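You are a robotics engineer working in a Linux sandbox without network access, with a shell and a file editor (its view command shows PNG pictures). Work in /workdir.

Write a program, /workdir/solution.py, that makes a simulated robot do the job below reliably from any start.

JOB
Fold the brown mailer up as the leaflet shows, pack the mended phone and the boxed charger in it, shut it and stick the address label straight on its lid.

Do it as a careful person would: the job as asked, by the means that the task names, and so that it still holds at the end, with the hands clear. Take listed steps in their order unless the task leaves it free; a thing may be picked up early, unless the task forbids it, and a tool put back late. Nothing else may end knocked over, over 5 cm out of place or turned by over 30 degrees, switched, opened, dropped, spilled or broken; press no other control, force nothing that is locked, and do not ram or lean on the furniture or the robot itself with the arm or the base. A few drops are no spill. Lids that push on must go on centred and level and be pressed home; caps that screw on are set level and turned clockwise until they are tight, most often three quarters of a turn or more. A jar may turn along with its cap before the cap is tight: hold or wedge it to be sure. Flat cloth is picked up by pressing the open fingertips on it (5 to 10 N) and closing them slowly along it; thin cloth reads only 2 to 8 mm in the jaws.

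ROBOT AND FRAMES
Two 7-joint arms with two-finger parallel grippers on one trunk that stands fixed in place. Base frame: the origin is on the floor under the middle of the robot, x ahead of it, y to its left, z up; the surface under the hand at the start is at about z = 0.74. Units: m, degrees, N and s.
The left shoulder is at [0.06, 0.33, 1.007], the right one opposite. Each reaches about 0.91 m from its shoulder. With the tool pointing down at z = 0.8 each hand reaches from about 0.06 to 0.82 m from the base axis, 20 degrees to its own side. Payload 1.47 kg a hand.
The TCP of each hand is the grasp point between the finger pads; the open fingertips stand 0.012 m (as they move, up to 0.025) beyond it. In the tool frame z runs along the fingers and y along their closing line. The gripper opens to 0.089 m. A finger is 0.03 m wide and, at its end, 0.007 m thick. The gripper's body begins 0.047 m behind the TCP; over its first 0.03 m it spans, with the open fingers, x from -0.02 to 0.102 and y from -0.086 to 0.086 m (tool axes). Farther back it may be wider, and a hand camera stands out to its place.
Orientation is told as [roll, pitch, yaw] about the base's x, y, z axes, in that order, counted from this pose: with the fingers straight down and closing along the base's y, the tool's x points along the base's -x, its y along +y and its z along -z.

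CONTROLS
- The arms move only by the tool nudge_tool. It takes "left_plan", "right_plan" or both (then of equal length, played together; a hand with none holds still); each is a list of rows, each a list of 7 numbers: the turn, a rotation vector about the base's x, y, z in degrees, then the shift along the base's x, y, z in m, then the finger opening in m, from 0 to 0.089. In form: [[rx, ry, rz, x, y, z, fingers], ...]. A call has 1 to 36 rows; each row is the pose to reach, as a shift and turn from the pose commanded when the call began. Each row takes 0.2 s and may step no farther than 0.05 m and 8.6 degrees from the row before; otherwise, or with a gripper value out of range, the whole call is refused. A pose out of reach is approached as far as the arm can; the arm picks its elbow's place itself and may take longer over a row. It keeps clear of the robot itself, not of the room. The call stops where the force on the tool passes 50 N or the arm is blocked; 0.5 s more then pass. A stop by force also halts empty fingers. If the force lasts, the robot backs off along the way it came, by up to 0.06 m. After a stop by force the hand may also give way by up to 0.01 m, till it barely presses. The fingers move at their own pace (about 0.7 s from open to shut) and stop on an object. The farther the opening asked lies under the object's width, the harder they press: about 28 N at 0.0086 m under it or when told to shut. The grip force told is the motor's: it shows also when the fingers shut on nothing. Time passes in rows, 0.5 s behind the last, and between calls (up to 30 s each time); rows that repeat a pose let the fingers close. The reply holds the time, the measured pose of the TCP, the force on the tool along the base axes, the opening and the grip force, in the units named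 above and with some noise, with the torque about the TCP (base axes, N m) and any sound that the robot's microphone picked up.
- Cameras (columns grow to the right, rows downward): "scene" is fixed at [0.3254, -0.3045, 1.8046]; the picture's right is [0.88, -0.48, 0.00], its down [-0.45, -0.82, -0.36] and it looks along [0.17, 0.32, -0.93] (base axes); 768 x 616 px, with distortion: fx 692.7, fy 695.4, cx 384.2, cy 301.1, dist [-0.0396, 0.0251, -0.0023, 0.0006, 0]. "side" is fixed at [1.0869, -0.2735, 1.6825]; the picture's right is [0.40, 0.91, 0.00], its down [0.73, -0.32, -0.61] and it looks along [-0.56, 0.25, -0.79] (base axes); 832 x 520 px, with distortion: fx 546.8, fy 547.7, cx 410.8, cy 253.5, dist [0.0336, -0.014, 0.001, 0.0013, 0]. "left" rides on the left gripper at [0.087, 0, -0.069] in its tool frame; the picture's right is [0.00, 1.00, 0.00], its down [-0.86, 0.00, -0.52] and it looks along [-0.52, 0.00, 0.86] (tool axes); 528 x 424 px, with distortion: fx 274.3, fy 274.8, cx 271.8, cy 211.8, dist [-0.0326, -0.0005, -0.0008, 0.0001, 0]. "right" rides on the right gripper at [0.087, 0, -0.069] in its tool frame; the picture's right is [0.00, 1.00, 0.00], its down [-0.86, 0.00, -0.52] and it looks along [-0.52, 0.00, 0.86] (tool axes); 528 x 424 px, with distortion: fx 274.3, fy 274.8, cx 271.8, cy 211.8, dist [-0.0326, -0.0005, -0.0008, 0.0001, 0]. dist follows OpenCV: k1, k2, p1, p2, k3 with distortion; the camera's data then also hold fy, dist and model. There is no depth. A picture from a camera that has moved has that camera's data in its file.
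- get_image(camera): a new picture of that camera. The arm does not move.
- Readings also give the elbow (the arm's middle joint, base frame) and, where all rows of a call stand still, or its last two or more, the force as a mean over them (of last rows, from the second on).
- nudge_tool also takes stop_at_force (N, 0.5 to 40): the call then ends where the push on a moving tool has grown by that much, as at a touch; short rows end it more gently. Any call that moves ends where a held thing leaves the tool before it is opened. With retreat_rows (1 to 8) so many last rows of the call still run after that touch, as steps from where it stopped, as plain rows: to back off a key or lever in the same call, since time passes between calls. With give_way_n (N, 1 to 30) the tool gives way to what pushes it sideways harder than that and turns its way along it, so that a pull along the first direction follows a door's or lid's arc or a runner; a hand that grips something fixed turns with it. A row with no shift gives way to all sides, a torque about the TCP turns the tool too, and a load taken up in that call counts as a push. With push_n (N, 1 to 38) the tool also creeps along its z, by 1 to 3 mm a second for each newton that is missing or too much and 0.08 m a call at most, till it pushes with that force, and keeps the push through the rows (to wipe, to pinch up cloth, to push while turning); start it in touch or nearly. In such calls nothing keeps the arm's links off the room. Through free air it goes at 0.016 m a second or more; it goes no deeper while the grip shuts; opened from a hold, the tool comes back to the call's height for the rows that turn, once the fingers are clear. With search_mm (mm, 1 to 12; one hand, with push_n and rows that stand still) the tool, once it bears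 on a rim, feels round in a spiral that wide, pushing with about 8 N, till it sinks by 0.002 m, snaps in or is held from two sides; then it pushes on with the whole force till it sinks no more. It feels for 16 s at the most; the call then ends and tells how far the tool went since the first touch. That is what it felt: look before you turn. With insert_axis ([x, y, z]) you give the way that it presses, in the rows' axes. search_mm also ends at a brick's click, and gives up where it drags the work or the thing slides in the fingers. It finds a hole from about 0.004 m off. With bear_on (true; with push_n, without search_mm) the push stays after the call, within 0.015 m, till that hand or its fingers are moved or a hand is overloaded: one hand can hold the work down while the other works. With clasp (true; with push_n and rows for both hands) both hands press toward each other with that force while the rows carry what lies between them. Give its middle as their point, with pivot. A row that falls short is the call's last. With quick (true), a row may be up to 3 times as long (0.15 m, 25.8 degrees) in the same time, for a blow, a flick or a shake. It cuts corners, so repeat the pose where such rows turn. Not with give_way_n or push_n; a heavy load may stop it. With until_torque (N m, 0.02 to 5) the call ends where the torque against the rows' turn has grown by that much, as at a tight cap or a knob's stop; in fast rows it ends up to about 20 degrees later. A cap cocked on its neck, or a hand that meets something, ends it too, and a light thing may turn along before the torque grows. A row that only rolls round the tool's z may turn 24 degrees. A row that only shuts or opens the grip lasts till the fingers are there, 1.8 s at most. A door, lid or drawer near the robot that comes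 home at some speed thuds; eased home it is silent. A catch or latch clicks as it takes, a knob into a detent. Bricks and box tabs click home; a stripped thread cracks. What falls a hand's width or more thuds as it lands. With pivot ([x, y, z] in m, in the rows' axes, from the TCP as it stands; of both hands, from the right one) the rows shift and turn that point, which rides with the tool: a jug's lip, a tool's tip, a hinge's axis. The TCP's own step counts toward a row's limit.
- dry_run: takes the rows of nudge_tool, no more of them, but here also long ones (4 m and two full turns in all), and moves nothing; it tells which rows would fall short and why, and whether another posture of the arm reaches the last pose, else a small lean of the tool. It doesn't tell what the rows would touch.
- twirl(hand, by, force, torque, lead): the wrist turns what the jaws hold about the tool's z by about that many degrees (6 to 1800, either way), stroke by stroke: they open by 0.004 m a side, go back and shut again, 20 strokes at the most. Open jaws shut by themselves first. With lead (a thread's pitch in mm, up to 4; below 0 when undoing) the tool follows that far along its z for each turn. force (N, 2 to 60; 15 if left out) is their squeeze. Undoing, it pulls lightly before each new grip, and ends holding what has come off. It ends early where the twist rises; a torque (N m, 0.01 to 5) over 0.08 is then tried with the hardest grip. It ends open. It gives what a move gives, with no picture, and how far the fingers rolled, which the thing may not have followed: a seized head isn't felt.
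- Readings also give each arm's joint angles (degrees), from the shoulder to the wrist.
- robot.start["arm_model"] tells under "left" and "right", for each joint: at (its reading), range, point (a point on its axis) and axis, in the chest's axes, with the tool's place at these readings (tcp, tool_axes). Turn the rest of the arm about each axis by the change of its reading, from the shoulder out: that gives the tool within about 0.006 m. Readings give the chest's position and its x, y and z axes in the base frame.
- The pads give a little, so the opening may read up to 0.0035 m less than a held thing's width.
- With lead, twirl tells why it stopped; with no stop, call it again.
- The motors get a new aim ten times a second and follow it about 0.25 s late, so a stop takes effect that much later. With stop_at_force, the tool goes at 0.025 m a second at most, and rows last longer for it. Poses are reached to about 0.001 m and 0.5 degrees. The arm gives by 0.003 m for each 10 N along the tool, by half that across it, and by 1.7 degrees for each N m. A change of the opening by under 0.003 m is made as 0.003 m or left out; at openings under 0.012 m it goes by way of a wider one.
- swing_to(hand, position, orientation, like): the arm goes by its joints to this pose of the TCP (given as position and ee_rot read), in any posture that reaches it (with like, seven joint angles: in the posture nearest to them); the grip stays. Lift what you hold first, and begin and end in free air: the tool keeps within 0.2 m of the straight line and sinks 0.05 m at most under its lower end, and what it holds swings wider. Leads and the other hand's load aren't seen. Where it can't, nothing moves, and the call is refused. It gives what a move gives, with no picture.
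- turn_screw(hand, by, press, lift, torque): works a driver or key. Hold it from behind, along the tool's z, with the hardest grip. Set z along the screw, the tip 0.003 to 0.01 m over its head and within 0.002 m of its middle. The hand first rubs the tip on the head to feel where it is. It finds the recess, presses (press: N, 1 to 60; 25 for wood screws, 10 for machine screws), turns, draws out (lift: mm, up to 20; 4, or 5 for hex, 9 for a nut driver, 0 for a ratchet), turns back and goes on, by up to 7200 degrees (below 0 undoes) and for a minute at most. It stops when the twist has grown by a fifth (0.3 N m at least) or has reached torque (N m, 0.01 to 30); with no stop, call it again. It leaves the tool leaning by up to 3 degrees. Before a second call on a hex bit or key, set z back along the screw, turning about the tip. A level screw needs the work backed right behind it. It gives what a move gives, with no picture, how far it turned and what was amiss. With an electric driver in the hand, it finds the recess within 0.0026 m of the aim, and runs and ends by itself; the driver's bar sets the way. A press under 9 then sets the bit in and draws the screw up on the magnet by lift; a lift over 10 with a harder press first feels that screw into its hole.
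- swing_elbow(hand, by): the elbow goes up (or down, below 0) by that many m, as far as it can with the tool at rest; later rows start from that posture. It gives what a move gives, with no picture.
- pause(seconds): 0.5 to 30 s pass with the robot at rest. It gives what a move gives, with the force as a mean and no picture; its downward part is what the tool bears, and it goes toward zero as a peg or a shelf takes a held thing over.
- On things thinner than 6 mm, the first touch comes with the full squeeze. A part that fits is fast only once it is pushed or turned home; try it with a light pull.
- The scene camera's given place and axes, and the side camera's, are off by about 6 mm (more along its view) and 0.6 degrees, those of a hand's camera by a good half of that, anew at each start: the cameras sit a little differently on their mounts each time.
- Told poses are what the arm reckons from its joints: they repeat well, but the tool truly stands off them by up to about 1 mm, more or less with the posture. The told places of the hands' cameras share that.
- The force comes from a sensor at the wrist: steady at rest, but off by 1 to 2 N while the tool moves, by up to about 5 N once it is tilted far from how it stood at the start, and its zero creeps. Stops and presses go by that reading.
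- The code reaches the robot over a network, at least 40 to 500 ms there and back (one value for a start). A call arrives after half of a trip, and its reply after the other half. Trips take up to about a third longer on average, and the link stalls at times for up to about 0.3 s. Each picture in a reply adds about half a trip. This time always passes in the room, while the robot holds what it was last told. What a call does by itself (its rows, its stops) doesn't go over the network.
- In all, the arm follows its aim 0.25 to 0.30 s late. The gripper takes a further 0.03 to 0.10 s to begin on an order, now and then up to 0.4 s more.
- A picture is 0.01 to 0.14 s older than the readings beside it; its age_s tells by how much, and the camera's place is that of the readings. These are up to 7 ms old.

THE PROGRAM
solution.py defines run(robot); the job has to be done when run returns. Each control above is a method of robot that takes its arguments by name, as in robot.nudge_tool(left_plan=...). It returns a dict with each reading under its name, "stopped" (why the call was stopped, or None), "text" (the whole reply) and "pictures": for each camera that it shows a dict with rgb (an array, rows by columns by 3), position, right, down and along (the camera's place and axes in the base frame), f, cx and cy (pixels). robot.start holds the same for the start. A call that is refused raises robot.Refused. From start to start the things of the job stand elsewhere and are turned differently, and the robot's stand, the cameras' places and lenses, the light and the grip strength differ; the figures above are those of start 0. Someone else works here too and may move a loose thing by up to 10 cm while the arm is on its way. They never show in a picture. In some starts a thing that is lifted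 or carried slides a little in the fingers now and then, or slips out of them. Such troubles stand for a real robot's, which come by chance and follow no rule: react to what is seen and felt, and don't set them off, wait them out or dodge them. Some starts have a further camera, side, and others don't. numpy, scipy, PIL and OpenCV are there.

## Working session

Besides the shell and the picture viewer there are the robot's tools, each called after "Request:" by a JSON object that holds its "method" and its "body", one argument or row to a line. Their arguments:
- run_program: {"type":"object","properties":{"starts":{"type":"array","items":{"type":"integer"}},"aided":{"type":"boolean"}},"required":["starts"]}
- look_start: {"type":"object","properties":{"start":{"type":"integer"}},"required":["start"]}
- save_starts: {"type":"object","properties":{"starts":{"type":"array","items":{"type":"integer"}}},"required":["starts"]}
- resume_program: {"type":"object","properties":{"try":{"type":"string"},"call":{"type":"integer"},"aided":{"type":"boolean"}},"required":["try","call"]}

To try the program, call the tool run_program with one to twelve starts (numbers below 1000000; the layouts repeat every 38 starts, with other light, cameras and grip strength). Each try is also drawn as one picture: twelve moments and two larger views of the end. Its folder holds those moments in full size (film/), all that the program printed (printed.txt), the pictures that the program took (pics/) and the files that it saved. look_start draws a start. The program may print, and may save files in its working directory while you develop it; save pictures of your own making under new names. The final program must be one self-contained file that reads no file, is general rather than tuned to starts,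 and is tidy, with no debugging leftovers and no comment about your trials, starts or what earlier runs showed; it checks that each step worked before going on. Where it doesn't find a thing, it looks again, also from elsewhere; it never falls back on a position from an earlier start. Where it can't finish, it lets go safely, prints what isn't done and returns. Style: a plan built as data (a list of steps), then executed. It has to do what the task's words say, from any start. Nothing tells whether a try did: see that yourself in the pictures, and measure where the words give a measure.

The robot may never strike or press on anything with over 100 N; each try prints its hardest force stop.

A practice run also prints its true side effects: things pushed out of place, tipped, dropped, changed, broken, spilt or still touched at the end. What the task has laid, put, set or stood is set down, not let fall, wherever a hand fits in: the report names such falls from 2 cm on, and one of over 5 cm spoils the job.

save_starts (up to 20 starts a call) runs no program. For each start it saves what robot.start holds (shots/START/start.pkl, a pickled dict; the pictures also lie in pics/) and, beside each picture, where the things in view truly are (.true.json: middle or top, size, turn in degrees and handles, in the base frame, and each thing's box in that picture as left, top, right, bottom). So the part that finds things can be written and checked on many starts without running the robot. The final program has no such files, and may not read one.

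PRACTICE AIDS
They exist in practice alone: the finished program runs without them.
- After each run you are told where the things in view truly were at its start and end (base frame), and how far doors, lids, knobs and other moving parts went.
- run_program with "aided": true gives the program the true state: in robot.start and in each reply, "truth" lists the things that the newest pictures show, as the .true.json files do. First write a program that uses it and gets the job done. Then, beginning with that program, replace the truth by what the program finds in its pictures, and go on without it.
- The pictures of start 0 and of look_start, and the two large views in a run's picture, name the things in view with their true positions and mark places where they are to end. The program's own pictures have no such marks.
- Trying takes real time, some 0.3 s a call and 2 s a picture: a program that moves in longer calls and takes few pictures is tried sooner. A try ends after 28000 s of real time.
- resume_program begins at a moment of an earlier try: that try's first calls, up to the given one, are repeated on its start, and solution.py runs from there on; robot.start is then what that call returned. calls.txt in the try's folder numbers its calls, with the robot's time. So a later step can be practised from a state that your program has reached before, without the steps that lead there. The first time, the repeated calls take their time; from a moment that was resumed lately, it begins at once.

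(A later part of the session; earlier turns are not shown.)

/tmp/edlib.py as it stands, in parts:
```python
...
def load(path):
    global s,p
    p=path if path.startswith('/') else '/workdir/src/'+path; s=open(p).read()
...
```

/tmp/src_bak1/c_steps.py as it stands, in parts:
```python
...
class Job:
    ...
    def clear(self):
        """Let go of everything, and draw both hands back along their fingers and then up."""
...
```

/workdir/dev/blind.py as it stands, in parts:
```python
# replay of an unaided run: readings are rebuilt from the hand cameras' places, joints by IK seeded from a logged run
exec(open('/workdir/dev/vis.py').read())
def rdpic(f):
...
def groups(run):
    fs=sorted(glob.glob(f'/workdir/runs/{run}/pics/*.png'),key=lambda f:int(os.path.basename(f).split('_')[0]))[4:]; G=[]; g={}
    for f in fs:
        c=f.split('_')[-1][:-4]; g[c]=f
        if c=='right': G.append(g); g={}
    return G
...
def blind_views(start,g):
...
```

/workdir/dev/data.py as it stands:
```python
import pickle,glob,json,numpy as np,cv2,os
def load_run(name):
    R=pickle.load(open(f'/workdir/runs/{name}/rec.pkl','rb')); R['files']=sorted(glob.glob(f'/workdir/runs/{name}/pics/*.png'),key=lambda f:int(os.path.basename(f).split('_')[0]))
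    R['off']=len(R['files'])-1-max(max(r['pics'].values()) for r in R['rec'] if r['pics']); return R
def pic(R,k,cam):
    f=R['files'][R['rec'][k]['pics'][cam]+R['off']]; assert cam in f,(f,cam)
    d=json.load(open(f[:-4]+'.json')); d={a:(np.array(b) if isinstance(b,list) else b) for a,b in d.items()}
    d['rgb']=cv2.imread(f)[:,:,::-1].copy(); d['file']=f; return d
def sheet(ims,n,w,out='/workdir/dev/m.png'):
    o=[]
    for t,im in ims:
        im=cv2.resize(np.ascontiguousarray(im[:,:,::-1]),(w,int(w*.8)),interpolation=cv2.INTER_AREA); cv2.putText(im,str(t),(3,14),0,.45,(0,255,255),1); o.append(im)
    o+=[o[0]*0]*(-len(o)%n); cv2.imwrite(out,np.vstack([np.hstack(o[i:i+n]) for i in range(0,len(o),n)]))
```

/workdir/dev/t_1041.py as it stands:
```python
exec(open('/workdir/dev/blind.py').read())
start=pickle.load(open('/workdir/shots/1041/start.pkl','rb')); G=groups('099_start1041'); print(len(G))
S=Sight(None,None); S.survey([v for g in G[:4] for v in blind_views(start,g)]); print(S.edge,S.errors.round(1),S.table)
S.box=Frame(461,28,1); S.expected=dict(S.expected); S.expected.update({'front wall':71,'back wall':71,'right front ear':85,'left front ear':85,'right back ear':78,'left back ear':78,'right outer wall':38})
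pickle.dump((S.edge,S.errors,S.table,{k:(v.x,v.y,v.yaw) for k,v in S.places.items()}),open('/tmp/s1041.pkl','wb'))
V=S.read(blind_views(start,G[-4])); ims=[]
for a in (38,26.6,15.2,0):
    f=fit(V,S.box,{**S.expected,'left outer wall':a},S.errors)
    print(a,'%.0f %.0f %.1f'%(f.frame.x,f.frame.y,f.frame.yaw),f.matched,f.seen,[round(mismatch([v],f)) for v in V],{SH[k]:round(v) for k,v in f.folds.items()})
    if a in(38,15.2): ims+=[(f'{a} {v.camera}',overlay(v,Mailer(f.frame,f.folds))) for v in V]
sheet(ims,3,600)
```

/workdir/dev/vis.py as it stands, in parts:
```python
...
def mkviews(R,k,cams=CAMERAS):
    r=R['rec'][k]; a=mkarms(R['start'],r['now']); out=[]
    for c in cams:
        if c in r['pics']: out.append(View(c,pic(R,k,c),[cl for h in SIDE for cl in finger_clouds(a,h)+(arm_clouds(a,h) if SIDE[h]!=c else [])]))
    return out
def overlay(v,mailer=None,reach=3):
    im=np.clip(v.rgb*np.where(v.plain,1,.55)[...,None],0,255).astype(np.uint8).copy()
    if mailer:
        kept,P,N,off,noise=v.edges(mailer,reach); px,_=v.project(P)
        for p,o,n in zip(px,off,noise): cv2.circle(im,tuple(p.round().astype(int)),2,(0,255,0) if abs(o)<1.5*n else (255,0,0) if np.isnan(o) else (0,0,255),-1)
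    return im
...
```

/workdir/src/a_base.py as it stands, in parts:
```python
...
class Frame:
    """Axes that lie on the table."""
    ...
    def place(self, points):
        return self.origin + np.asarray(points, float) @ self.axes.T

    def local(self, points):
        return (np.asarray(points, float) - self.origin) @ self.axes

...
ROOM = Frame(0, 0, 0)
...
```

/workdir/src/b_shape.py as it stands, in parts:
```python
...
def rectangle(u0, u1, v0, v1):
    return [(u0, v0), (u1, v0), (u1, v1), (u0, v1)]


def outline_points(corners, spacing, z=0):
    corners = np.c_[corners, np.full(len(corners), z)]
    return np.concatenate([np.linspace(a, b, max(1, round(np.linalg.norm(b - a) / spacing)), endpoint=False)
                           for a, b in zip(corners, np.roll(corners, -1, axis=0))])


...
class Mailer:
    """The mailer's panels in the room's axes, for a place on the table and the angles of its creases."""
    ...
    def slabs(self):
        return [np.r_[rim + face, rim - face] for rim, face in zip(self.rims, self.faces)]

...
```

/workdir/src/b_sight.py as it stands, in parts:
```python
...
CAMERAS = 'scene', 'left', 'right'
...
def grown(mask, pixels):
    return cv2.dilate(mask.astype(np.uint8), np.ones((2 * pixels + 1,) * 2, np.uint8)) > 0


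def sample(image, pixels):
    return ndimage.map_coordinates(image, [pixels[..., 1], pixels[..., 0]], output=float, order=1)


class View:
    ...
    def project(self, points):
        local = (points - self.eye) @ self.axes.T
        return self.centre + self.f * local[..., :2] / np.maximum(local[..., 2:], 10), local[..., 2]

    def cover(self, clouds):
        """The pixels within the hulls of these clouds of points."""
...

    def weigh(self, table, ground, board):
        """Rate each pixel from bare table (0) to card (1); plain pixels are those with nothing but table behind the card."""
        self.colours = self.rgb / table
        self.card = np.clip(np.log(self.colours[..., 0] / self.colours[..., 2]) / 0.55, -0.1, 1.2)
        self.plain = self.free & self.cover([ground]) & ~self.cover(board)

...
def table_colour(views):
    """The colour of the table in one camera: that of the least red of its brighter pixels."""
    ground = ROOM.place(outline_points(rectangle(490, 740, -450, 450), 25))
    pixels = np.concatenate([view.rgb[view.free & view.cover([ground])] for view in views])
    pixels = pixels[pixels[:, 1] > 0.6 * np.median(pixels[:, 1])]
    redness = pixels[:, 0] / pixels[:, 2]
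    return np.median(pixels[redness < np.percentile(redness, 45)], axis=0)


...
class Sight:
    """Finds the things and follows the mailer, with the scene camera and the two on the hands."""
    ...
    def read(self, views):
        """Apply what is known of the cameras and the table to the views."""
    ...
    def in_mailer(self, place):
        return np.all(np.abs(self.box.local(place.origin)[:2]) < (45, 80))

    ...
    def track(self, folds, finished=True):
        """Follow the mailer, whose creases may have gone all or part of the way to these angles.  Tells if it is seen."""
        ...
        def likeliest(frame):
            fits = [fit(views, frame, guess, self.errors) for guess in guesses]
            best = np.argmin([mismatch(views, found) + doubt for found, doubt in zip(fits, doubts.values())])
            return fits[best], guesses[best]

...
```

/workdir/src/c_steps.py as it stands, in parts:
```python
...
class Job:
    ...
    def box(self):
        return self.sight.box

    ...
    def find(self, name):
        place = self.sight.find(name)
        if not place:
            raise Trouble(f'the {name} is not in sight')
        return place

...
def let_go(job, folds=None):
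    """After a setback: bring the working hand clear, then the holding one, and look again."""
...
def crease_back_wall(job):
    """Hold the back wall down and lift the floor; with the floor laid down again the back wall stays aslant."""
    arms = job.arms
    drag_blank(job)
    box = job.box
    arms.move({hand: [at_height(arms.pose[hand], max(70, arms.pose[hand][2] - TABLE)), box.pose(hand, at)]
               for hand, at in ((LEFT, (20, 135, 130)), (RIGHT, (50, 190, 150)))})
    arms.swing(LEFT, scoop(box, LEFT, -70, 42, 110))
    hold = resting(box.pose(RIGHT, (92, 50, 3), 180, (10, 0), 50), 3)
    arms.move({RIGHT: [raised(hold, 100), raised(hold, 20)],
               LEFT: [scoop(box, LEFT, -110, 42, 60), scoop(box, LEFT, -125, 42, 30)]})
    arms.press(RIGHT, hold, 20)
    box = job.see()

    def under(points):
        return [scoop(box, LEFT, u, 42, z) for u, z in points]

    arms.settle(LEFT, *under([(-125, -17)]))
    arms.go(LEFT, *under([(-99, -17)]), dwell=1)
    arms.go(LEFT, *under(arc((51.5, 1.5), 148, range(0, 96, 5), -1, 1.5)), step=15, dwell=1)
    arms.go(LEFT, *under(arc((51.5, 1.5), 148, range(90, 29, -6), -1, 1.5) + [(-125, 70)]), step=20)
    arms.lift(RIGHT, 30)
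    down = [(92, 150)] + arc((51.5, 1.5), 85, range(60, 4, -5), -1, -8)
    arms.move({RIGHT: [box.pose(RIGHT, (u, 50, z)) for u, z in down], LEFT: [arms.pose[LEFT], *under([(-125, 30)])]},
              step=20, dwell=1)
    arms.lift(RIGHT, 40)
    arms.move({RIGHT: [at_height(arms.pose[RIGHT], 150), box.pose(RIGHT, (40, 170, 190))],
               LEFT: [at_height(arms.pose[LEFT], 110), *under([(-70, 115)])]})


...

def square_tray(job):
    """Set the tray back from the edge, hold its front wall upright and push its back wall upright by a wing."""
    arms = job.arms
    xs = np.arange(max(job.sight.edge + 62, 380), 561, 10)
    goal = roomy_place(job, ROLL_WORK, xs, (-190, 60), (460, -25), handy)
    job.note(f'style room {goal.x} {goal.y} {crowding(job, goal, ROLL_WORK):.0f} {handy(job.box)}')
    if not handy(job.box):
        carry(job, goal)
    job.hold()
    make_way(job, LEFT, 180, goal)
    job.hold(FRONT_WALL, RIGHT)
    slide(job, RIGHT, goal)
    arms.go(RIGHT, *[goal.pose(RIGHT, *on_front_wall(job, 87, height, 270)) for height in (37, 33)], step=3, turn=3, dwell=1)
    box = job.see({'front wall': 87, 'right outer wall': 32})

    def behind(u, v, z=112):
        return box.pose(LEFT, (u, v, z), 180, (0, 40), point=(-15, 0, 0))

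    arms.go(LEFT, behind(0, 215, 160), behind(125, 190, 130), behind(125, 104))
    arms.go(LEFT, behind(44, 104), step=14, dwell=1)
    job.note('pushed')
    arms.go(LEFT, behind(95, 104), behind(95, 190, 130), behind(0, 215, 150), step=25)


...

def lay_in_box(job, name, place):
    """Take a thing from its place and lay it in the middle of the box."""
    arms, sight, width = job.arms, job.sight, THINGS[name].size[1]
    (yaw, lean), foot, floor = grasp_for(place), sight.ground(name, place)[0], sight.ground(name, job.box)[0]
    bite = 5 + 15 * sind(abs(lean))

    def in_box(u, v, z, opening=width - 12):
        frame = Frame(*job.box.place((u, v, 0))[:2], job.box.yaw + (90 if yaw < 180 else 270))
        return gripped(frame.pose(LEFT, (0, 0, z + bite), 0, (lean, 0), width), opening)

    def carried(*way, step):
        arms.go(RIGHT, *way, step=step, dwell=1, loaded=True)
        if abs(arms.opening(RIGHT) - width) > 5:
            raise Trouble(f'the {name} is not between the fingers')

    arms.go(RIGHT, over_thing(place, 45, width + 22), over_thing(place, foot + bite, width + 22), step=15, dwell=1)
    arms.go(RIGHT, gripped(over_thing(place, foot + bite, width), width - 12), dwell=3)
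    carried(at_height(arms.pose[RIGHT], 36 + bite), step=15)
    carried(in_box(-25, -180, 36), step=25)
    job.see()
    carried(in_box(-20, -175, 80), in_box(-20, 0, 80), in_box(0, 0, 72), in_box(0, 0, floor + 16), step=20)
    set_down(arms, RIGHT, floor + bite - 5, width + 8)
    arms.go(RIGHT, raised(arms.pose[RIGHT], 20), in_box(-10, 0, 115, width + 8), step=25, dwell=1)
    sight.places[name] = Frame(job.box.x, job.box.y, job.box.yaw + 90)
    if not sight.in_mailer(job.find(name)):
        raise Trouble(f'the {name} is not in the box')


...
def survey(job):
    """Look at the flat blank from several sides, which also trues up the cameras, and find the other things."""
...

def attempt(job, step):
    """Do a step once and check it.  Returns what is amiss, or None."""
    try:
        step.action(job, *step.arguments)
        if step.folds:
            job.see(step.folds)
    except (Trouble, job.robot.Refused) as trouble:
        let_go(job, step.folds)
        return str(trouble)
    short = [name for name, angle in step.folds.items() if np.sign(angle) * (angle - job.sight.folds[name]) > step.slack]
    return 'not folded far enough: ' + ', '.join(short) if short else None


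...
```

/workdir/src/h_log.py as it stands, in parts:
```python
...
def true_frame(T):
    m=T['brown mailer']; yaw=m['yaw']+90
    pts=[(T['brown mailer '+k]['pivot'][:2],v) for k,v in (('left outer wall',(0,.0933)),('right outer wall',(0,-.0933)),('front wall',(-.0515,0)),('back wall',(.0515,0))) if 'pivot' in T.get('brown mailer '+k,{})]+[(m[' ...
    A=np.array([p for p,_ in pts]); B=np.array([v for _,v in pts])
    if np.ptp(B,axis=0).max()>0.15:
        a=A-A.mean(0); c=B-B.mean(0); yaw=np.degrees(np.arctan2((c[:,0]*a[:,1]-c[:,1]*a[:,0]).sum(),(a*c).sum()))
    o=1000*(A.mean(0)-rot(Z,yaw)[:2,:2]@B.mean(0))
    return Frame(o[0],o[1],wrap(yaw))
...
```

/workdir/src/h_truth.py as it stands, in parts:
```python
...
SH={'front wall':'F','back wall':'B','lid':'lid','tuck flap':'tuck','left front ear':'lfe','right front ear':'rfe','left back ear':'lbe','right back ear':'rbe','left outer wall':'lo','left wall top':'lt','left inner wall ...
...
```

View /workdir/dev/m.png

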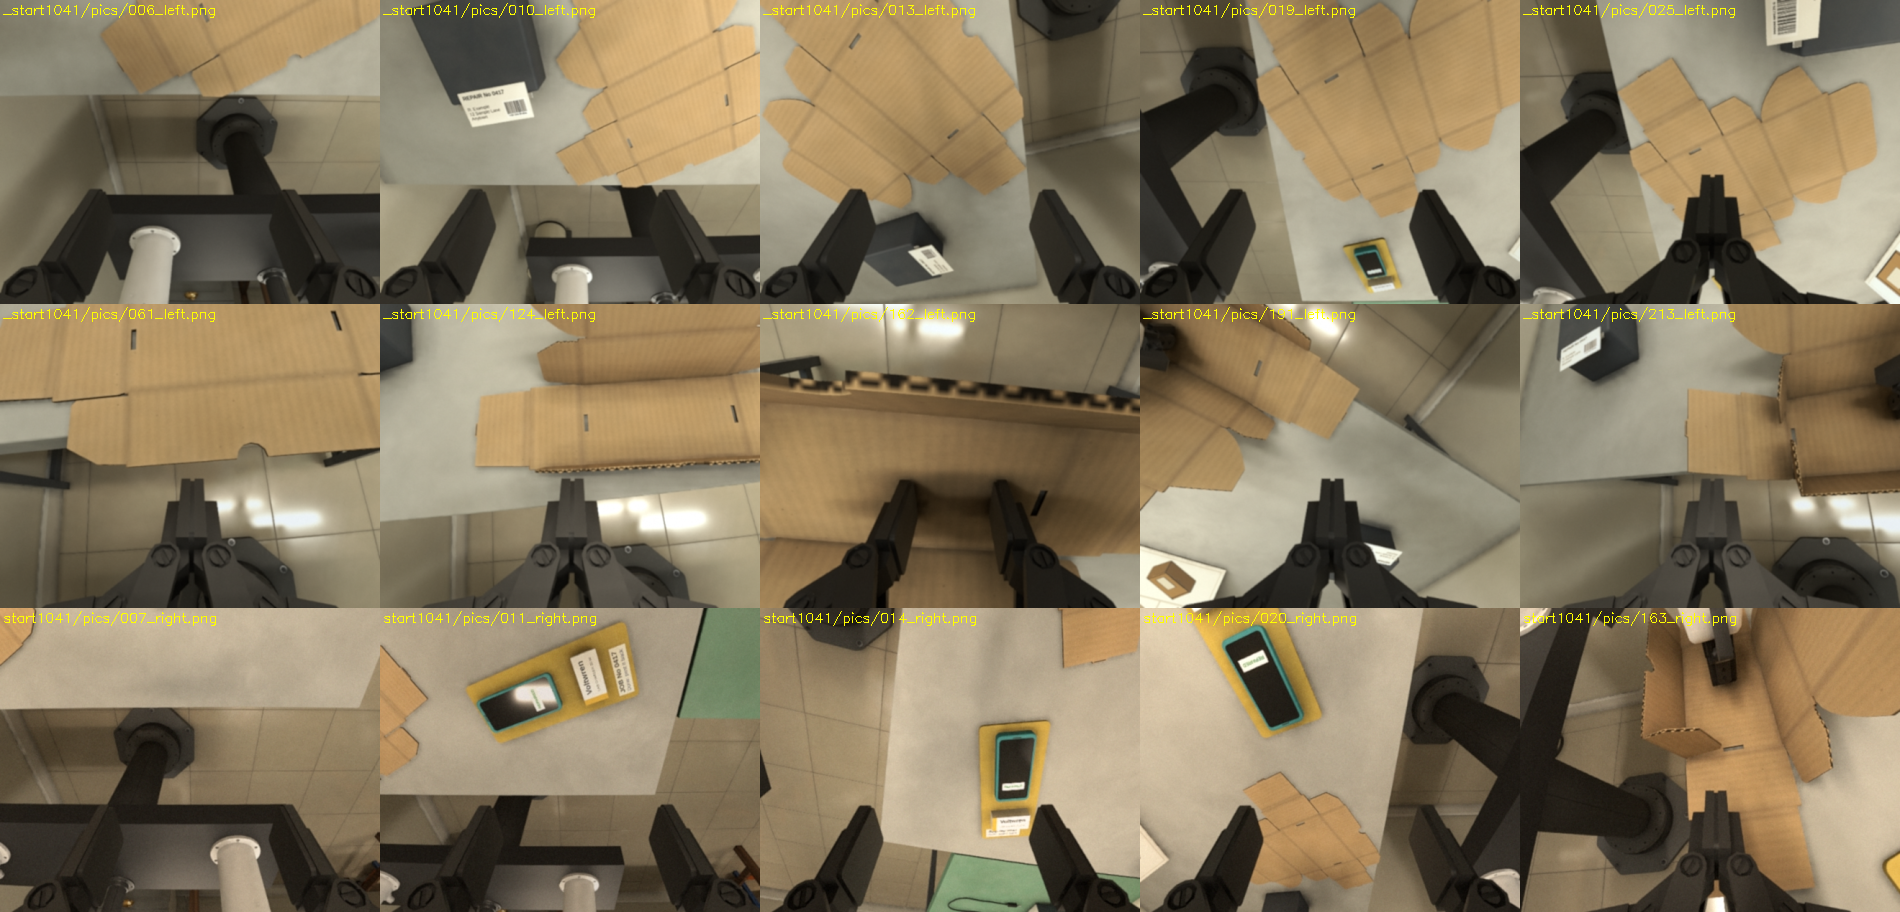

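```bash
cd /workdir; cat > dev/t_col.py <<'EOF'
exec(open('/workdir/dev/blind.py').read())
def new_colour(views):
    ground = ROOM.place([(x, y, 0) for x in range(490, 741, 10) for y in range(-450, 451, 10)]); out=[]
    for view in views:
        pixels, depth = view.project(ground)
        columns, rows = pixels[(depth > 30) & (sample(view.free, pixels) > 0.9)].astype(int).T
        out.append(view.rgb[rows, columns])
    pixels=np.concatenate(out)
    pixels = pixels[pixels[:, 1] > 0.6 * np.median(pixels[:, 1])]
    redness = pixels[:, 0] / pixels[:, 2]
    return np.median(pixels[redness < np.percentile(redness, 45)], axis=0),redness
def ref(views,box):
    ground = ROOM.place(outline_points(rectangle(490, 740, -450, 450), 25))
    pixels = np.concatenate([view.rgb[view.free & view.cover([ground]) & ~grown(view.cover(Mailer(box,{}).slabs()),6)] for view in views])
    pixels = pixels[pixels[:, 1] > 0.6 * np.median(pixels[:, 1])]
    redness = pixels[:, 0] / pixels[:, 2]
    return np.median(pixels[redness < np.percentile(redness, 60)], axis=0)
def tell(name,V,box):
    t=name
    for c in CAMERAS:
        W=[v for v in V if v.camera==c]; r=ref(W,box); o=table_colour(W); n,red=new_colour(W); rr=r[0]/r[2]
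        t+=' | old %+.2f %.2f new %+.2f %.2f red%2.0f%%'%(np.log(o[0]/o[2]/rr)/.55,o[1]/r[1],np.log(n[0]/n[2]/rr)/.55,n[1]/r[1],100*np.mean(red>rr*1.25))
    print(t,flush=True)
start=pickle.load(open('/workdir/shots/1041/start.pkl','rb')); G=groups('099_start1041')
tell('1041',[v for g in G[:4] for v in blind_views(start,g)],Frame(577,141,28))
for d in sorted(glob.glob('/workdir/runs/09[1-58]_start*')):
    n=os.path.basename(d); R=load_run(n)
    if R['rec'][0]['kind']!='survey': continue
    T={}
    for r in R['rec'][:4]: T.update(r['truth'])
    tell('%4s'%n.split('start')[1],[v for k in range(4) for v in mkviews(R,k)],true_frame(T))
EOF
python3 dev/t_col.py
```

```text
1041 | old +0.01 0.95 new +0.03 0.92 red53% | old +0.46 0.95 new +0.08 0.98 red64% | old -0.00 1.00 new +0.00 0.99 red32%
  38 | old +0.03 0.94 new +0.02 0.93 red54% | old +0.01 0.96 new +0.00 0.99 red45% | old +0.01 0.99 new +0.01 0.98 red45%
  47 | old +0.00 0.99 new -0.00 0.99 red37% | old +0.01 0.99 new -0.01 1.04 red33% | old +0.00 0.99 new -0.00 1.00 red34%
  54 | old +0.03 0.94 new +0.02 0.91 red54% | old +0.14 1.00 new +0.04 1.02 red57% | old +0.00 1.00 new +0.00 0.98 red36%
  57 | old +0.00 0.98 new -0.00 1.00 red38% | old +0.08 0.93 new -0.00 1.09 red50% | old +0.00 1.00 new +0.00 1.00 red38%
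  60 | old +0.00 0.99 new +0.01 0.98 red36% | old +0.00 1.01 new +0.01 1.03 red32% | old +0.01 0.98 new +0.01 0.97 red50%
  66 | old +0.00 0.99 new +0.00 0.99 red31% | old +0.01 1.02 new +0.01 1.04 red34% | old -0.00 0.99 new +0.00 0.99 red26%
  67 | old +0.02 0.96 new +0.01 0.98 red50% | old +0.01 0.98 new +0.00 1.04 red51% | old +0.00 0.99 new +0.01 1.00 red46%
  72 | old -0.00 1.00 new -0.00 1.00 red18% | old -0.00 1.01 new -0.00 1.02 red21% | old +0.01 0.96 new +0.01 0.97 red44%
  38 | old +0.03 0.94 new +0.02 0.93 red55% | old +0.01 0.95 new +0.00 0.99 red45% | old +0.01 0.99 new +0.01 0.98 red45%
  47 | old +0.00 0.99 new -0.00 0.99 red37% | old +0.01 0.99 new -0.01 1.04 red33% | old +0.00 0.99 new +0.00 1.00 red35%
  57 | old +0.00 0.98 new -0.00 1.00 red38% | old +0.08 0.94 new +0.00 1.09 red50% | old +0.00 1.00 new +0.00 1.00 red38%
  67 | old +0.02 0.96 new +0.00 0.98 red50% | old +0.01 0.99 new +0.00 1.04 red51% | old +0.01 1.00 new +0.01 1.00 red46%
 105 | old +0.01 0.98 new +0.00 1.00 red44% | old +0.01 0.97 new +0.00 1.02 red50% | old +0.01 0.98 new +0.01 0.97 red48%
  76 | old +0.01 0.94 new +0.01 0.94 red48% | old +0.01 0.98 new +0.00 1.03 red45% | old +0.00 0.99 new +0.01 0.97 red45%
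  93 | old +0.00 0.98 new +0.00 0.96 red51% | old +0.10 0.97 new +0.01 1.00 red53% | old +0.00 1.00 new +0.00 1.02 red33%
  97 | old -0.00 1.00 new -0.00 1.00 red27% | old +0.00 0.99 new -0.00 1.04 red29% | old +0.00 1.00 new +0.00 0.98 red29%
 121 | old +0.00 1.00 new -0.00 1.00 red36% | old -0.00 1.00 new -0.00 1.00 red25% | old +0.01 0.98 new +0.01 0.97 red49%
 125 | old +0.02 0.98 new +0.02 0.97 red56% | old +0.02 0.93 new +0.01 1.01 red52% | old +0.00 0.99 new +0.00 1.00 red45%
 132 | old +0.00 0.98 new +0.00 0.96 red41% | old +0.07 0.93 new +0.00 1.00 red48% | old -0.00 1.00 new -0.00 1.00 red27%
 136 | old -0.00 1.01 new -0.00 0.98 red25% | old +0.00 1.00 new -0.00 1.03 red30% | old +0.00 0.99 new +0.00 0.98 red50%
 133 | old +0.02 0.95 new +0.02 0.94 red51% | old +0.04 0.92 new -0.00 1.09 red49% | old +0.00 0.99 new +0.00 0.99 red37%
 138 | old +0.03 0.98 new +0.05 0.95 red59% | old +0.24 0.96 new +0.04 1.02 red58% | old -0.00 1.00 new +0.01 1.00 red35%
 139 | old +0.00 0.98 new +0.01 0.96 red32% | old +0.01 1.00 new -0.00 1.06 red33% | old -0.01 1.00 new -0.00 0.99 red19%
 142 | old +0.00 1.00 new +0.00 0.98 red30% | old +0.00 0.99 new +0.01 1.07 red35% | old -0.01 1.02 new +0.00 0.98 red26%
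 224 | old +0.00 0.99 new +0.00 0.99 red33% | old -0.00 1.01 new -0.00 1.02 red22% | old +0.01 0.95 new +0.01 0.94 red43%
 225 | old +0.01 0.95 new +0.01 0.94 red38% | old +0.00 1.00 new +0.00 1.04 red34% | old +0.01 0.99 new +0.01 0.98 red44%
 231 | old +0.00 0.98 new +0.01 0.95 red31% | old +0.00 1.00 new -0.01 1.04 red29% | old +0.01 0.97 new +0.02 0.96 red50%
 238 | old +0.01 0.97 new +0.01 0.94 red42% | old +0.08 0.96 new +0.01 1.03 red53% | old -0.00 1.00 new +0.00 0.99 red36%
```

```bash
cd /workdir; python3 - <<'EOF'
def rep(p,a,b):
    s=open(p).read(); assert s.count(a)==1,(p,a); open(p,'w').write(s.replace(a,b))
rep('src/b_sight.py','''    """The colour of the table in one camera: that of the least red of its brighter pixels."""
    ground = ROOM.place(outline_points(rectangle(490, 740, -450, 450), 25))
    pixels = np.concatenate([view.rgb[view.free & view.cover([ground])] for view in views])
    pixels = pixels[pixels[:, 1] > 0.6 * np.median(pixels[:, 1])]
    redness = pixels[:, 0] / pixels[:, 2]
    return np.median(pixels[redness < np.percentile(redness, 45)], axis=0)
''','''    """The colour of the table in one camera: that of the least red of the brighter among evenly spread spots."""
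    spots = ROOM.place([(x, y, 0) for x in range(490, 741, 10) for y in range(-450, 451, 10)])
    colours = np.concatenate([view.colours_at(spots) for view in views])
    colours = colours[colours[:, 1] > 0.6 * np.median(colours[:, 1])]
    redness = colours[:, 0] / colours[:, 2]
    return np.median(colours[redness < np.percentile(redness, 30)], axis=0)
''')
rep('src/b_sight.py','''    def weigh(self, table, ground, board):''','''    def colours_at(self, points):
        """The colours at those of the points that the robot does not hide."""
        pixels, depth = self.project(points)
        columns, rows = pixels[(depth > 30) & (sample(self.free, pixels) > 0.9)].astype(int).T
        return self.rgb[rows, columns]

    def weigh(self, table, ground, board):''')
rep('src/c_steps.py','''def attempt(job, step):
''','''def unfinished(job, step):
    """The step's creases that were last seen short of their angles."""
    return [name for name, angle in step.folds.items() if np.sign(angle) * (angle - job.sight.folds[name]) > step.slack]


def attempt(job, step):
''')
rep('src/c_steps.py','''    short = [name for name, angle in step.folds.items() if np.sign(angle) * (angle - job.sight.folds[name]) > step.slack]
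    return 'not folded''','''    if job.setbacks and unfinished(job, step):
        let_go(job, step.folds)
    short = unfinished(job, step)
    return 'not folded''')
rep('src/c_steps.py','''    """Do a step once and check it.  Returns what is amiss, or None."""''','''    """Do a step once and check it, on a repeat also from the sides.  Returns what is amiss, or None."""''')
EOF
python3 dev/t_col.py | cut -c1-140 | awk '{print $1,$4,$5,$11,$12,$18,$19}' | column -c 160; python3 dev/t_1041.py | cut -c1-150
cat >> dev/t_1041.py <<'EOF'
E=dict(S.expected)
for g in G[-4:]:
    S.expected=dict(E); S.box=Frame(461,28,1); V=blind_views(start,g); S.pictures=lambda:V
    print(S.track({'left outer wall':38},g is not G[-1]),round(S.folds['left outer wall']))
EOF
python3 dev/t_1041.py | tail -4
```

```text
32
429.5 [[-3.   2.5 -6.4 -0.  -0.3  0.3]
 [ 1.6  1.7  4.8 -0.1  0.2 -0.2]
 [ 0.8 -4.5  0.6 -0.2  0.1  0.2]] {'scene': array([169.17023, 160.94612, 142.35487], dtype=float32), 'left': array([180.943  , 176.8138 , 157.33636], 
38 461 28 0.3 179 183 [301, 31, 9] {'F': 71, 'B': 69, 'lid': 0, 'tuck': 0, 'lfe': 85, 'lbe': 79, 'lo': 38, 'lt': 0, 'li': 0, 'lw': 0, 'rfe': 85, 'rbe'
26.6 461 28 0.3 181 183 [301, 32, 10] {'F': 71, 'B': 69, 'lid': -1, 'tuck': 0, 'lfe': 85, 'lbe': 79, 'lo': 37, 'lt': 1, 'li': 1, 'lw': 0, 'rfe': 85, '
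15.2 461 28 0.2 180 182 [301, 32, 10] {'F': 71, 'B': 69, 'lid': -1, 'tuck': 0, 'lfe': 85, 'lbe': 79, 'lo': 36, 'lt': 1, 'li': 1, 'lw': 0, 'rfe': 85, '
0 461 28 0.5 144 184 [419, 1654, 9] {'F': 71, 'B': 68, 'lid': 0, 'tuck': 0, 'lfe': 85, 'lbe': 79, 'lo': 1, 'lt': 0, 'li': 0, 'lw': -1, 'rfe': 85, 'rbe
True 38
True 40
True 42
True 43bash: column: command not found
```

```bash
cd /workdir; cat > dev/regress.py <<'EOF'
exec(open('/workdir/dev/vis.py').read())
_fit,_spot,_mis=fit,spot,mismatch; LAST=[]; SC=[]; MM=[]
def fit(*a,**k): r=_fit(*a,**k); LAST.append(r); return r
def spot(*a,**k): r=_spot(*a,**k); SC.append(r[1]); return r
def mismatch(v,f): r=_mis(v,f); MM.append((r,f)); return r
SL={35:10,81:8,91:10}
for run in sys.argv[1:]:
    R=load_run(run); S=Sight(None,None); E=[]; out=[]; t0=time.time()
    LAST.clear(); SC.clear(); S.survey([v for k in range(4) for v in mkviews(R,k)])
    head='%s sv %.2f %s'%(run[-3:],LAST[-1].matched/LAST[-1].seen,np.round(SC,2).tolist())
    for k,r in enumerate(R['rec']):
        if r['kind'] not in('track','find'): continue
        S.box=Frame(*r['prior']); S.expected=dict(r['expected']); V=mkviews(R,k); S.pictures=lambda:V; LAST.clear(); SC.clear(); MM.clear()
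        if r['kind']=='find':
            p=S.find(r['name']); out.append('%s%.2f%s'%(r['name'][0],SC[-1],'' if p else '-'))
            if r['name']!='label' and 'lay_in_box' not in r['where'] and p and not S.in_mailer(p) and False: pass
            continue
        if not r['folds'] and k%2: continue
        ok=S.track(r['folds'])
        if not ok: out.append(f'LOST{k}')
        if 'brown mailer' in r['truth']:
            T=true_frame(r['truth']); d=T.local(S.box.origin); E.append((d[0],d[1],S.box.yaw-T.yaw))
        if r['folds'] and 'square_tray' not in r['where']:
            sl=10 if r['folds'].get('back wall')==35 or r['folds'].get('lid')==91 else 8 if r['folds']=={'back wall':81} else 18
            def lack(f): return max(np.sign(a)*(a-f.folds[n]) for n,a in r['folds'].items())-sl
            c=[(m+d,lack(f)) for (m,f),d in zip(MM[-4:],(0,600,200,100))]
            good=min([x for x,l in c if l<=0],default=9999); bad=min([x for x,l in c if l>0],default=9999)
            if bad-good<90 or lack(S)>-4: out.append('[%d %s margin %.0f lack %.0f]'%(k,SH[list(r['folds'])[0]],bad-good,lack(S)))
    E=np.array(E); print(head,'max',np.abs(E).max(0).round(1),' '.join(out),'%.0fs'%(time.time()-t0),flush=True)
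EOF
export OMP_NUM_THREADS=1 OPENBLAS_NUM_THREADS=1; (timeout 560 python3 dev/regress.py 095_start138 095_start133 093_start93 094_start132 098_start238 098_start225 093_start76 093_start105 > /tmp/r1.txt 2>&1 &) ; timeout 560 python3 dev/regress.py 095_start139 095_start142 098_start224 094_start125 098_start231 094_start121 094_start136 093_start97 > /tmp/r2.txt 2>&1; sleep 5; cat /tmp/r1.txt /tmp/r2.txt
```

```text
138 sv 0.97 [0.58, 0.82, 0.74, 0.81] max [2.8 1.5 0.7] p0.84 p0.86 p0.61 c0.81 c0.76 c0.85 l0.81 l0.76 l0.15- l0.81 l0.81 30s
133 sv 0.96 [0.59, 0.79, 0.77, 0.71] max [2.  1.5 0.6] p0.83 p0.84 p0.52 c0.79 c0.75 c0.81 l0.73 l0.74 l0.12- l0.80 l0.81 28s
t93 sv 0.95 [0.63, 0.75, 0.8, 0.76] max [2.1 1.6 0.6] p0.83 p0.84 p0.54 c0.85 c0.81 c0.78 l0.58 l0.76 l0.10- l0.68 30s
132 sv 0.97 [0.68, 0.84, 0.68, 0.83] max [3.2 2.  0.9] [6 B margin -9856 lack 25] p0.79 p0.81 p0.50 c0.67 c0.67 c0.75 l0.76 l0.74 l0.15- l0.83 l0.82 32s
238 sv 0.97 [0.64, 0.82, 0.85, 0.77] max [2.  1.9 1. ] p0.70 p0.73 p0.63 c0.75 c0.75 c0.85 l0.75 l0.76 l0.14- l0.79 l0.77 31s
225 sv 0.98 [0.58, 0.78, 0.62, 0.77] max [2.4 3.5 0.6] p0.72 p0.84 p0.64 c0.82 c0.77 c0.81 l0.62 l0.73 l0.13- l0.81 l0.79 33s
t76 sv 0.97 [0.58, 0.84, 0.6, 0.85] max [2.4 2.  0.9] p0.87 p0.87 p0.61 c0.79 c0.76 c0.82 l0.65 l0.76 l0.14- l0.65 31s
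105 sv 0.98 [0.62, 0.82, 0.66, 0.8] max [1.5 1.8 0.7] p0.72 p0.80 p0.48 c0.81 c0.76 c0.77 l0.73 l0.73 l0.15- l0.39- l0.32- l0.76 33s
139 sv 0.97 [0.55, 0.8, 0.56, 0.81] max [2.  1.8 0.7] p0.67 p0.80 p0.63 c0.83 c0.79 c0.83 l0.75 l0.70 l0.11- l0.81 l0.81 30s
142 sv 0.97 [0.64, 0.81, 0.75, 0.81] max [3.6 2.  0.7] p0.84 p0.83 p0.47 c0.72 c0.71 c0.76 c0.74 c0.79 l0.71 l0.62 l0.13- l0.79 l0.79 30s
224 sv 0.96 [0.45, 0.78, 0.64, 0.74] max [2.4 2.1 0.7] p0.82 p0.82 p0.59 c0.65 c0.62 c0.84 l0.73 l0.76 l0.12- l0.82 l0.82 31s
125 sv 0.96 [0.65, 0.76, 0.65, 0.81] max [1.6 1.9 0.6] p0.84 p0.86 p0.83 p0.87 p0.65 c0.78 c0.74 c0.85 l0.73 l0.68 l0.14- l0.80 l0.80 33s
231 sv 0.98 [0.69, 0.86, 0.8, 0.8] max [1.5 1.7 0.5] [41 F margin -65 lack 37] p0.81 p0.87 p0.54 c0.79 c0.76 c0.81 l0.76 l0.78 l0.11- l0.80 l0.80 31s
121 sv 0.98 [0.59, 0.86, 0.64, 0.81] max [2.  2.4 0.6] p0.77 p0.81 p0.64 c0.79 c0.80 c0.80 l0.60 l0.78 l0.11- l0.82 l0.80 33s
136 sv 0.98 [0.62, 0.84, 0.6, 0.82] max [1.6 1.4 0.7] p0.61 p0.76 p0.64 c0.85 c0.79 c0.83 l0.76 l0.76 l0.07- l0.83 l0.83 32s
t97 sv 0.97 [0.52, 0.81, 0.53, 0.83] max [2.  1.6 0.8] p0.77 p0.87 p0.65 c0.84 c0.81 c0.84 l0.75 l0.80 l0.13- l0.68 32s
```

```bash
cd /workdir; grep -E '^ (39|40|41|42) ' runs/098_start231/log.txt | cut -c1-260; cat > dev/t_231.py <<'EOF'
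exec(open('/workdir/dev/vis.py').read())
run,k=sys.argv[1],int(sys.argv[2]); R=load_run(run); S=Sight(None,None); S.survey([v for k in range(4) for v in mkviews(R,k)]); r=R['rec'][k]
V=S.read(mkviews(R,k)); ims=[]; res=[]
for share in (1,.7,.4,0):
    f=fit(V,Frame(*r['prior']),{n:a+share*(r['folds'].get(n,a)-a) for n,a in r['expected'].items()},S.errors); res.append(f)
    print(share,'%.0f %.0f %.1f'%(f.frame.x,f.frame.y,f.frame.yaw),f.matched,f.seen,[round(mismatch([v],f)) for v in V],{SH[k]:round(v) for k,v in f.folds.items() if k in r['folds']})
for f in (res[0],res[2]): ims+=[(f'{v.camera}',overlay(v,Mailer(f.frame,f.folds))) for v in V]
sheet(ims,3,560)
EOF
python3 dev/t_231.py 098_start231 41
```

```text
 39  436s track [take_side_wall] 275/281  394 -105 0.0 e(0.3 0.1 -0.5) lfe=89 rfe=83 lbe=89 lo=90 lt=89 li=90  | l -10 198 200 F0 1 0 o39.7 | r -6 -200 205 F1 1 0 o25.9
 40  442s track [take_side_wall] 196/199  394 -106 0.0 e(0.1 0.1 -0.5) F=88 B=87 lfe=90 lbe=90 lo=90 lt=89 li=91  | l 1 90 36 F-1 2 10 o9.6 | r -6 -199 206 F1 1 0 o25.9
 41  485s track [] 221/238 225/242 226/239 207/246  393 -108 -1.0 e(0.2 1.1 0.2) F=89 B=89 lfe=89 lbe=89 lo=90 lt=90 li=91  | l 1 89 36 F-2 -0 9 o9.6 | r -7 -199 200 F1 0 0 o89.0
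 42  498s track [carry/take_front_wall] 232/234  392 -105 -1.0 e(1.6 0.4 0.3) lfe=89 lbe=89 rbe=89 lo=90 lt=88 li=91 rt=94/88  | l -8 198 199 F0 0 0 o35.5 | r 119 -201 200 F1 1 0 o0.0
1 393 -107 -0.8 226 243 [0, 327, 0] {'F': 89, 'B': 86, 'rfe': 89, 'rbe': 87, 'ro': 89, 'rt': 88, 'ri': 91}
0.7 393 -107 -0.8 230 246 [0, 306, 0] {'F': 89, 'B': 86, 'rfe': 88, 'rbe': 82, 'ro': 72, 'rt': 62, 'ri': 64}
0.4 393 -107 -0.7 226 239 [0, 62, 0] {'F': 90, 'B': 87, 'rfe': 87, 'rbe': 82, 'ro': 65, 'rt': 35, 'ri': 36}
0 393 -109 -0.7 207 246 [0, 1, 11733] {'F': 89, 'B': 86, 'rfe': 85, 'rbe': 78, 'ro': 32, 'rt': 0, 'ri': 0}
```

View /workdir/dev/m.png

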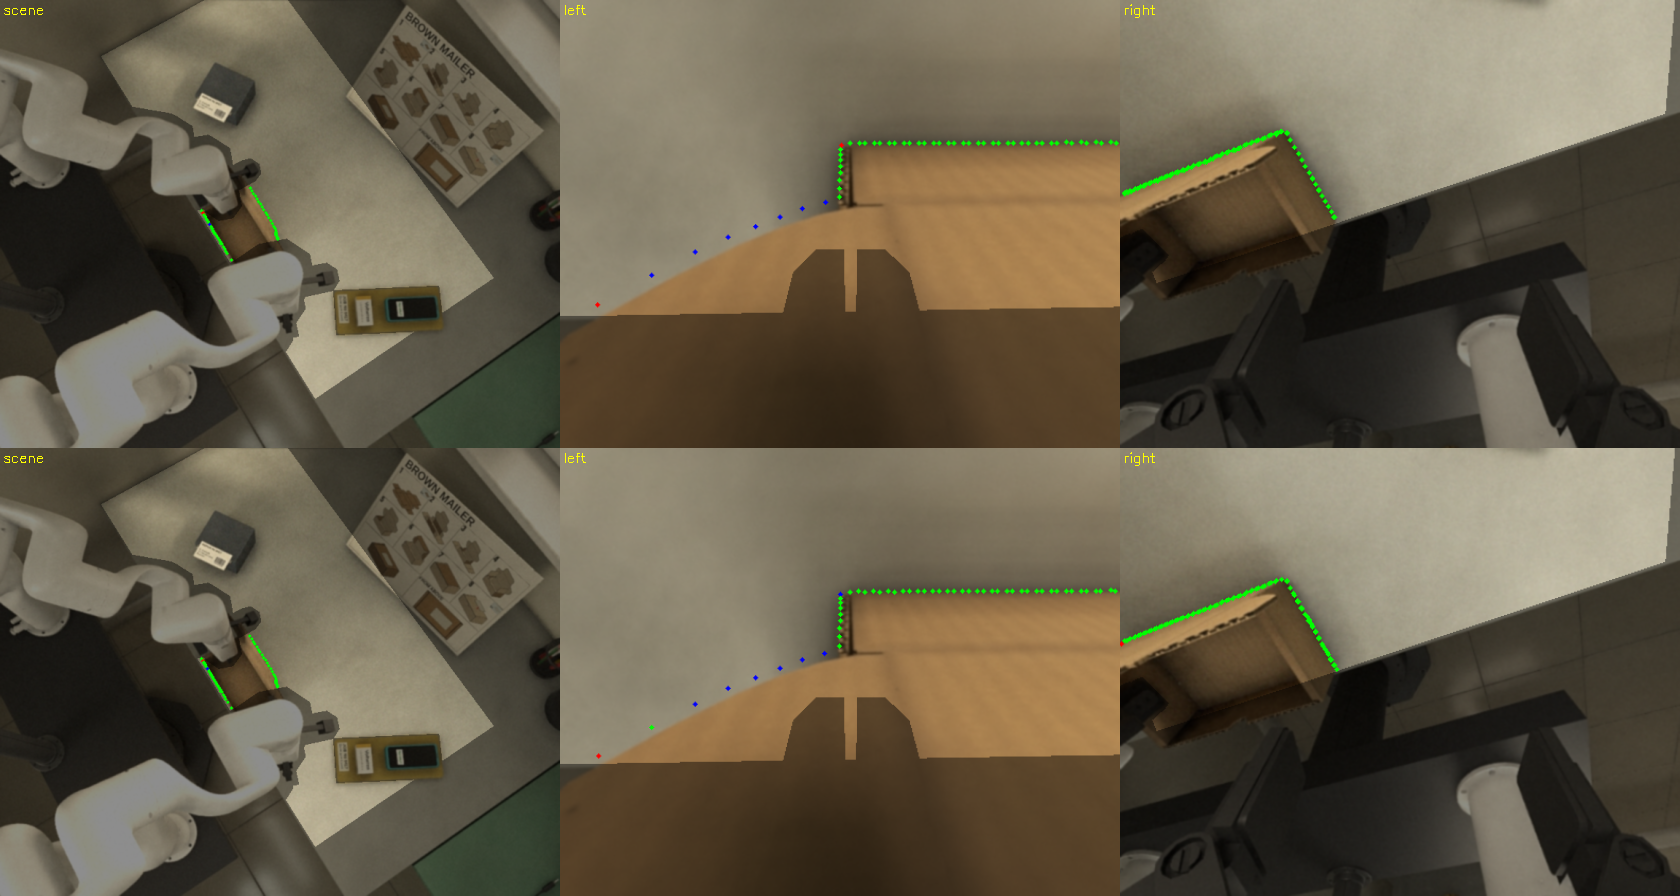

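```bash
cd /workdir; cat > dev/t_near.py <<'EOF'
exec(open('/workdir/dev/vis.py').read())
for run in sys.argv[1:]:
    R=load_run(run); S=Sight(None,None); S.survey([v for k in range(4) for v in mkviews(R,k)]); out=[]
    for k,r in enumerate(R['rec']):
        if r['kind']!='track' or not r['folds']: continue
        V=S.read(mkviews(R,k)); res=[]
        for share in (1,.7,.4,0):
            f=fit(V,Frame(*r['prior']),{n:a+share*(r['folds'].get(n,a)-a) for n,a in r['expected'].items()},S.errors)
            sl=10 if r['folds'].get('back wall')==35 or r['folds'].get('lid')==91 else 8 if r['folds']=={'back wall':81} else 18
            res.append(([mismatch([v],f) for v in V],[np.linalg.norm(np.concatenate(Mailer(f.frame,f.folds).rims)-v.eye,axis=1).min() for v in V],max(np.sign(a)*(a-f.folds[n]) for n,a in r['folds'].items())-sl))
        out.append((k,'+'.join(SH[n] for n in r['folds'])[:14]+str(list(r['folds'].values())[0]),res))
    pickle.dump(out,open(f'/tmp/near_{run}.pkl','wb'))
EOF
export OMP_NUM_THREADS=1 OPENBLAS_NUM_THREADS=1; (python3 dev/t_near.py 095_start138 095_start133 093_start93 094_start132 098_start238 098_start225 093_start76 093_start105 &) ; python3 dev/t_near.py 095_start139 095_start142 098_start224 094_start125 098_start231 094_start121 094_start136 093_start97; sleep 8
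cat > dev/t_near2.py <<'EOF'
import pickle,glob,numpy as np,collections
D=collections.OrderedDict()
for f in sorted(glob.glob('/tmp/near_*.pkl')):
    for k,name,res in pickle.load(open(f,'rb')):
        if '132' in f and k==6: continue
        def margin(near):
            c=[(sum(m for m,d in zip(ms,res[0][1]) if d>near)+db,l) for (ms,_,l),db in zip(res,(0,600,200,100))]
            return min([x for x,l in c if l>0],default=9999)-min([x for x,l in c if l<=0],default=9999)
        D.setdefault(name,[]).append((margin(0),margin(60),margin(90),*res[0][1][1:],*res[0][0]))
for n,a in D.items():
    a=np.array(a); print('%-17s n%d'%(n,len(a)),'margin min/med',*['%5.0f/%5.0f'%(a[:,i].min(),np.median(a[:,i])) for i in range(3)],'dist L %3.0f R %3.0f'%tuple(np.median(a[:,3:5],0)),'resid max',a[:,5:].max(0).round())
EOF
python3 dev/t_near2.py
```

```text
B35               n16 margin min/med  2671/ 4466  2671/ 4466  2671/ 4466 dist L 232 R 212 resid max [2020.   81. 2300.]
B+lbe+rbe79       n16 margin min/med 25022/39300 25022/39300 25022/39300 dist L 182 R 231 resid max [2452.  190. 1447.]
F76               n16 margin min/med  4024/ 7883  4024/ 7883  4024/ 7883 dist L 174 R 215 resid max [1648.   81. 2247.]
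rfe+F85           n16 margin min/med   100/  100   100/  100   100/  100 dist L  41 R 116 resid max [2172.  147.   67.]
rbe+B78           n16 margin min/med   200/  329   200/  329   200/  329 dist L  41 R 106 resid max [2204.  144.   57.]
ro38              n16 margin min/med  1857/ 3297  1857/ 3297  1857/ 3297 dist L  40 R 200 resid max [4605.  145.  704.]
lfe+F85           n16 margin min/med   100/  100   100/  100   100/  100 dist L 126 R  36 resid max [4512.   66.  218.]
lbe+B78           n16 margin min/med   424/  609   424/  609   424/  609 dist L 118 R  36 resid max [7405. 3173.  224.]
lo38              n16 margin min/med   779/ 1671   778/ 1671   778/ 1671 dist L 200 R  36 resid max [7584.  389.  224.]
F+ro87            n16 margin min/med  5155/ 9899  5155/ 9899  5241/ 9934 dist L 171 R  77 resid max [4715.   78.  126.]
B81               n16 margin min/med  5192/ 9935  5192/ 9935  5282/ 9961 dist L 169 R  82 resid max [4700.   30.  131.]
F+B+lfe+lbe+lo88  n16 margin min/med   458/  602   458/  602   438/  601 dist L 175 R  86 resid max [4712.   19.  118.]
F+B+rfe+rbe+ro88  n16 margin min/med   -65/  600   200/  600   200/  600 dist L  32 R 174 resid max [1732.  838. 1426.]
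lw93              n16 margin min/med   200/  679   200/  679   200/  679 dist L 223 R  86 resid max [4660.  368.  141.]
rw93              n16 margin min/med   200/  362   200/  362   200/  362 dist L  84 R 223 resid max [1127.   26.  427.]
tuck+lid55        n16 margin min/med   526/  712   526/  712   526/  712 dist L  87 R 269 resid max [1114.   54. 1213.]
lid+tuck91        n16 margin min/med  3232/ 6419  3232/ 6419  3232/ 6419 dist L 234 R 257 resid max [3293.   53. 1785.]
```

```bash
cd /workdir; python3 - <<'EOF'
def rep(p,a,b):
    s=open(p).read(); assert s.count(a)==1,(p,a); open(p,'w').write(s.replace(a,b))
rep('src/b_sight.py','''            best = np.argmin([mismatch(views, found) + doubt for found, doubt in zip(fits, doubts.values())])
''','''            rims = np.concatenate(Mailer(frame, guesses[0]).rims)
            afar = [view for view in views if np.linalg.norm(rims - view.eye, axis=1).min() > 60]
            best = np.argmin([mismatch(afar, found) + doubt for found, doubt in zip(fits, doubts.values())])
''')
EOF
export OMP_NUM_THREADS=1; python3 dev/regress.py 098_start231 & dev/fk | grep -v ^style | wc -l; wait; src/mk; cp solution.py dev/final_v2.py; diff dev/final_v1.py solution.py
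```

```text
231 sv 0.98 [0.69, 0.86, 0.8, 0.8] max [1.5 1.7 0.5] p0.81 p0.87 p0.54 c0.79 c0.76 c0.81 l0.76 l0.78 l0.11- l0.80 l0.80 55s
7
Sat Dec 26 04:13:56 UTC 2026
516a517,522
>     def colours_at(self, points):
>         """The colours at those of the points that the robot does not hide."""
>         pixels, depth = self.project(points)
>         columns, rows = pixels[(depth > 30) & (sample(self.free, pixels) > 0.9)].astype(int).T
>         return self.rgb[rows, columns]
> 
564,569c570,575
<     """The colour of the table in one camera: that of the least red of its brighter pixels."""
<     ground = ROOM.place(outline_points(rectangle(490, 740, -450, 450), 25))
<     pixels = np.concatenate([view.rgb[view.free & view.cover([ground])] for view in views])
<     pixels = pixels[pixels[:, 1] > 0.6 * np.median(pixels[:, 1])]
<     redness = pixels[:, 0] / pixels[:, 2]
<     return np.median(pixels[redness < np.percentile(redness, 45)], axis=0)
---
>     """The colour of the table in one camera: that of the least red of the brighter among evenly spread spots."""
>     spots = ROOM.place([(x, y, 0) for x in range(490, 741, 10) for y in range(-450, 451, 10)])
>     colours = np.concatenate([view.colours_at(spots) for view in views])
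>     colours = colours[colours[:, 1] > 0.6 * np.median(colours[:, 1])]
>     redness = colours[:, 0] / colours[:, 2]
>     return np.median(colours[redness < np.percentile(redness, 30)], axis=0)
784c790,792
<             best = np.argmin([mismatch(views, found) + doubt for found, doubt in zip(fits, doubts.values())])
---
>             rims = np.concatenate(Mailer(frame, guesses[0]).rims)
>             afar = [view for view in views if np.linalg.norm(rims - view.eye, axis=1).min() > 60]
>             best = np.argmin([mismatch(afar, found) + doubt for found, doubt in zip(fits, doubts.values())])
1686a1695,1699
> def unfinished(job, step):
>     """The step's creases that were last seen short of their angles."""
>     return [name for name, angle in step.folds.items() if np.sign(angle) * (angle - job.sight.folds[name]) > step.slack]
> 
> 
1688c1701
<     """Do a step once and check it.  Returns what is amiss, or None."""
---
>     """Do a step once and check it, on a repeat also from the sides.  Returns what is amiss, or None."""
1696c1709,1711
<     short = [name for name, angle in step.folds.items() if np.sign(angle) * (angle - job.sight.folds[name]) > step.slack]
---
>     if job.setbacks and unfinished(job, step):
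>         let_go(job, step.folds)
>     short = unfinished(job, step)
```

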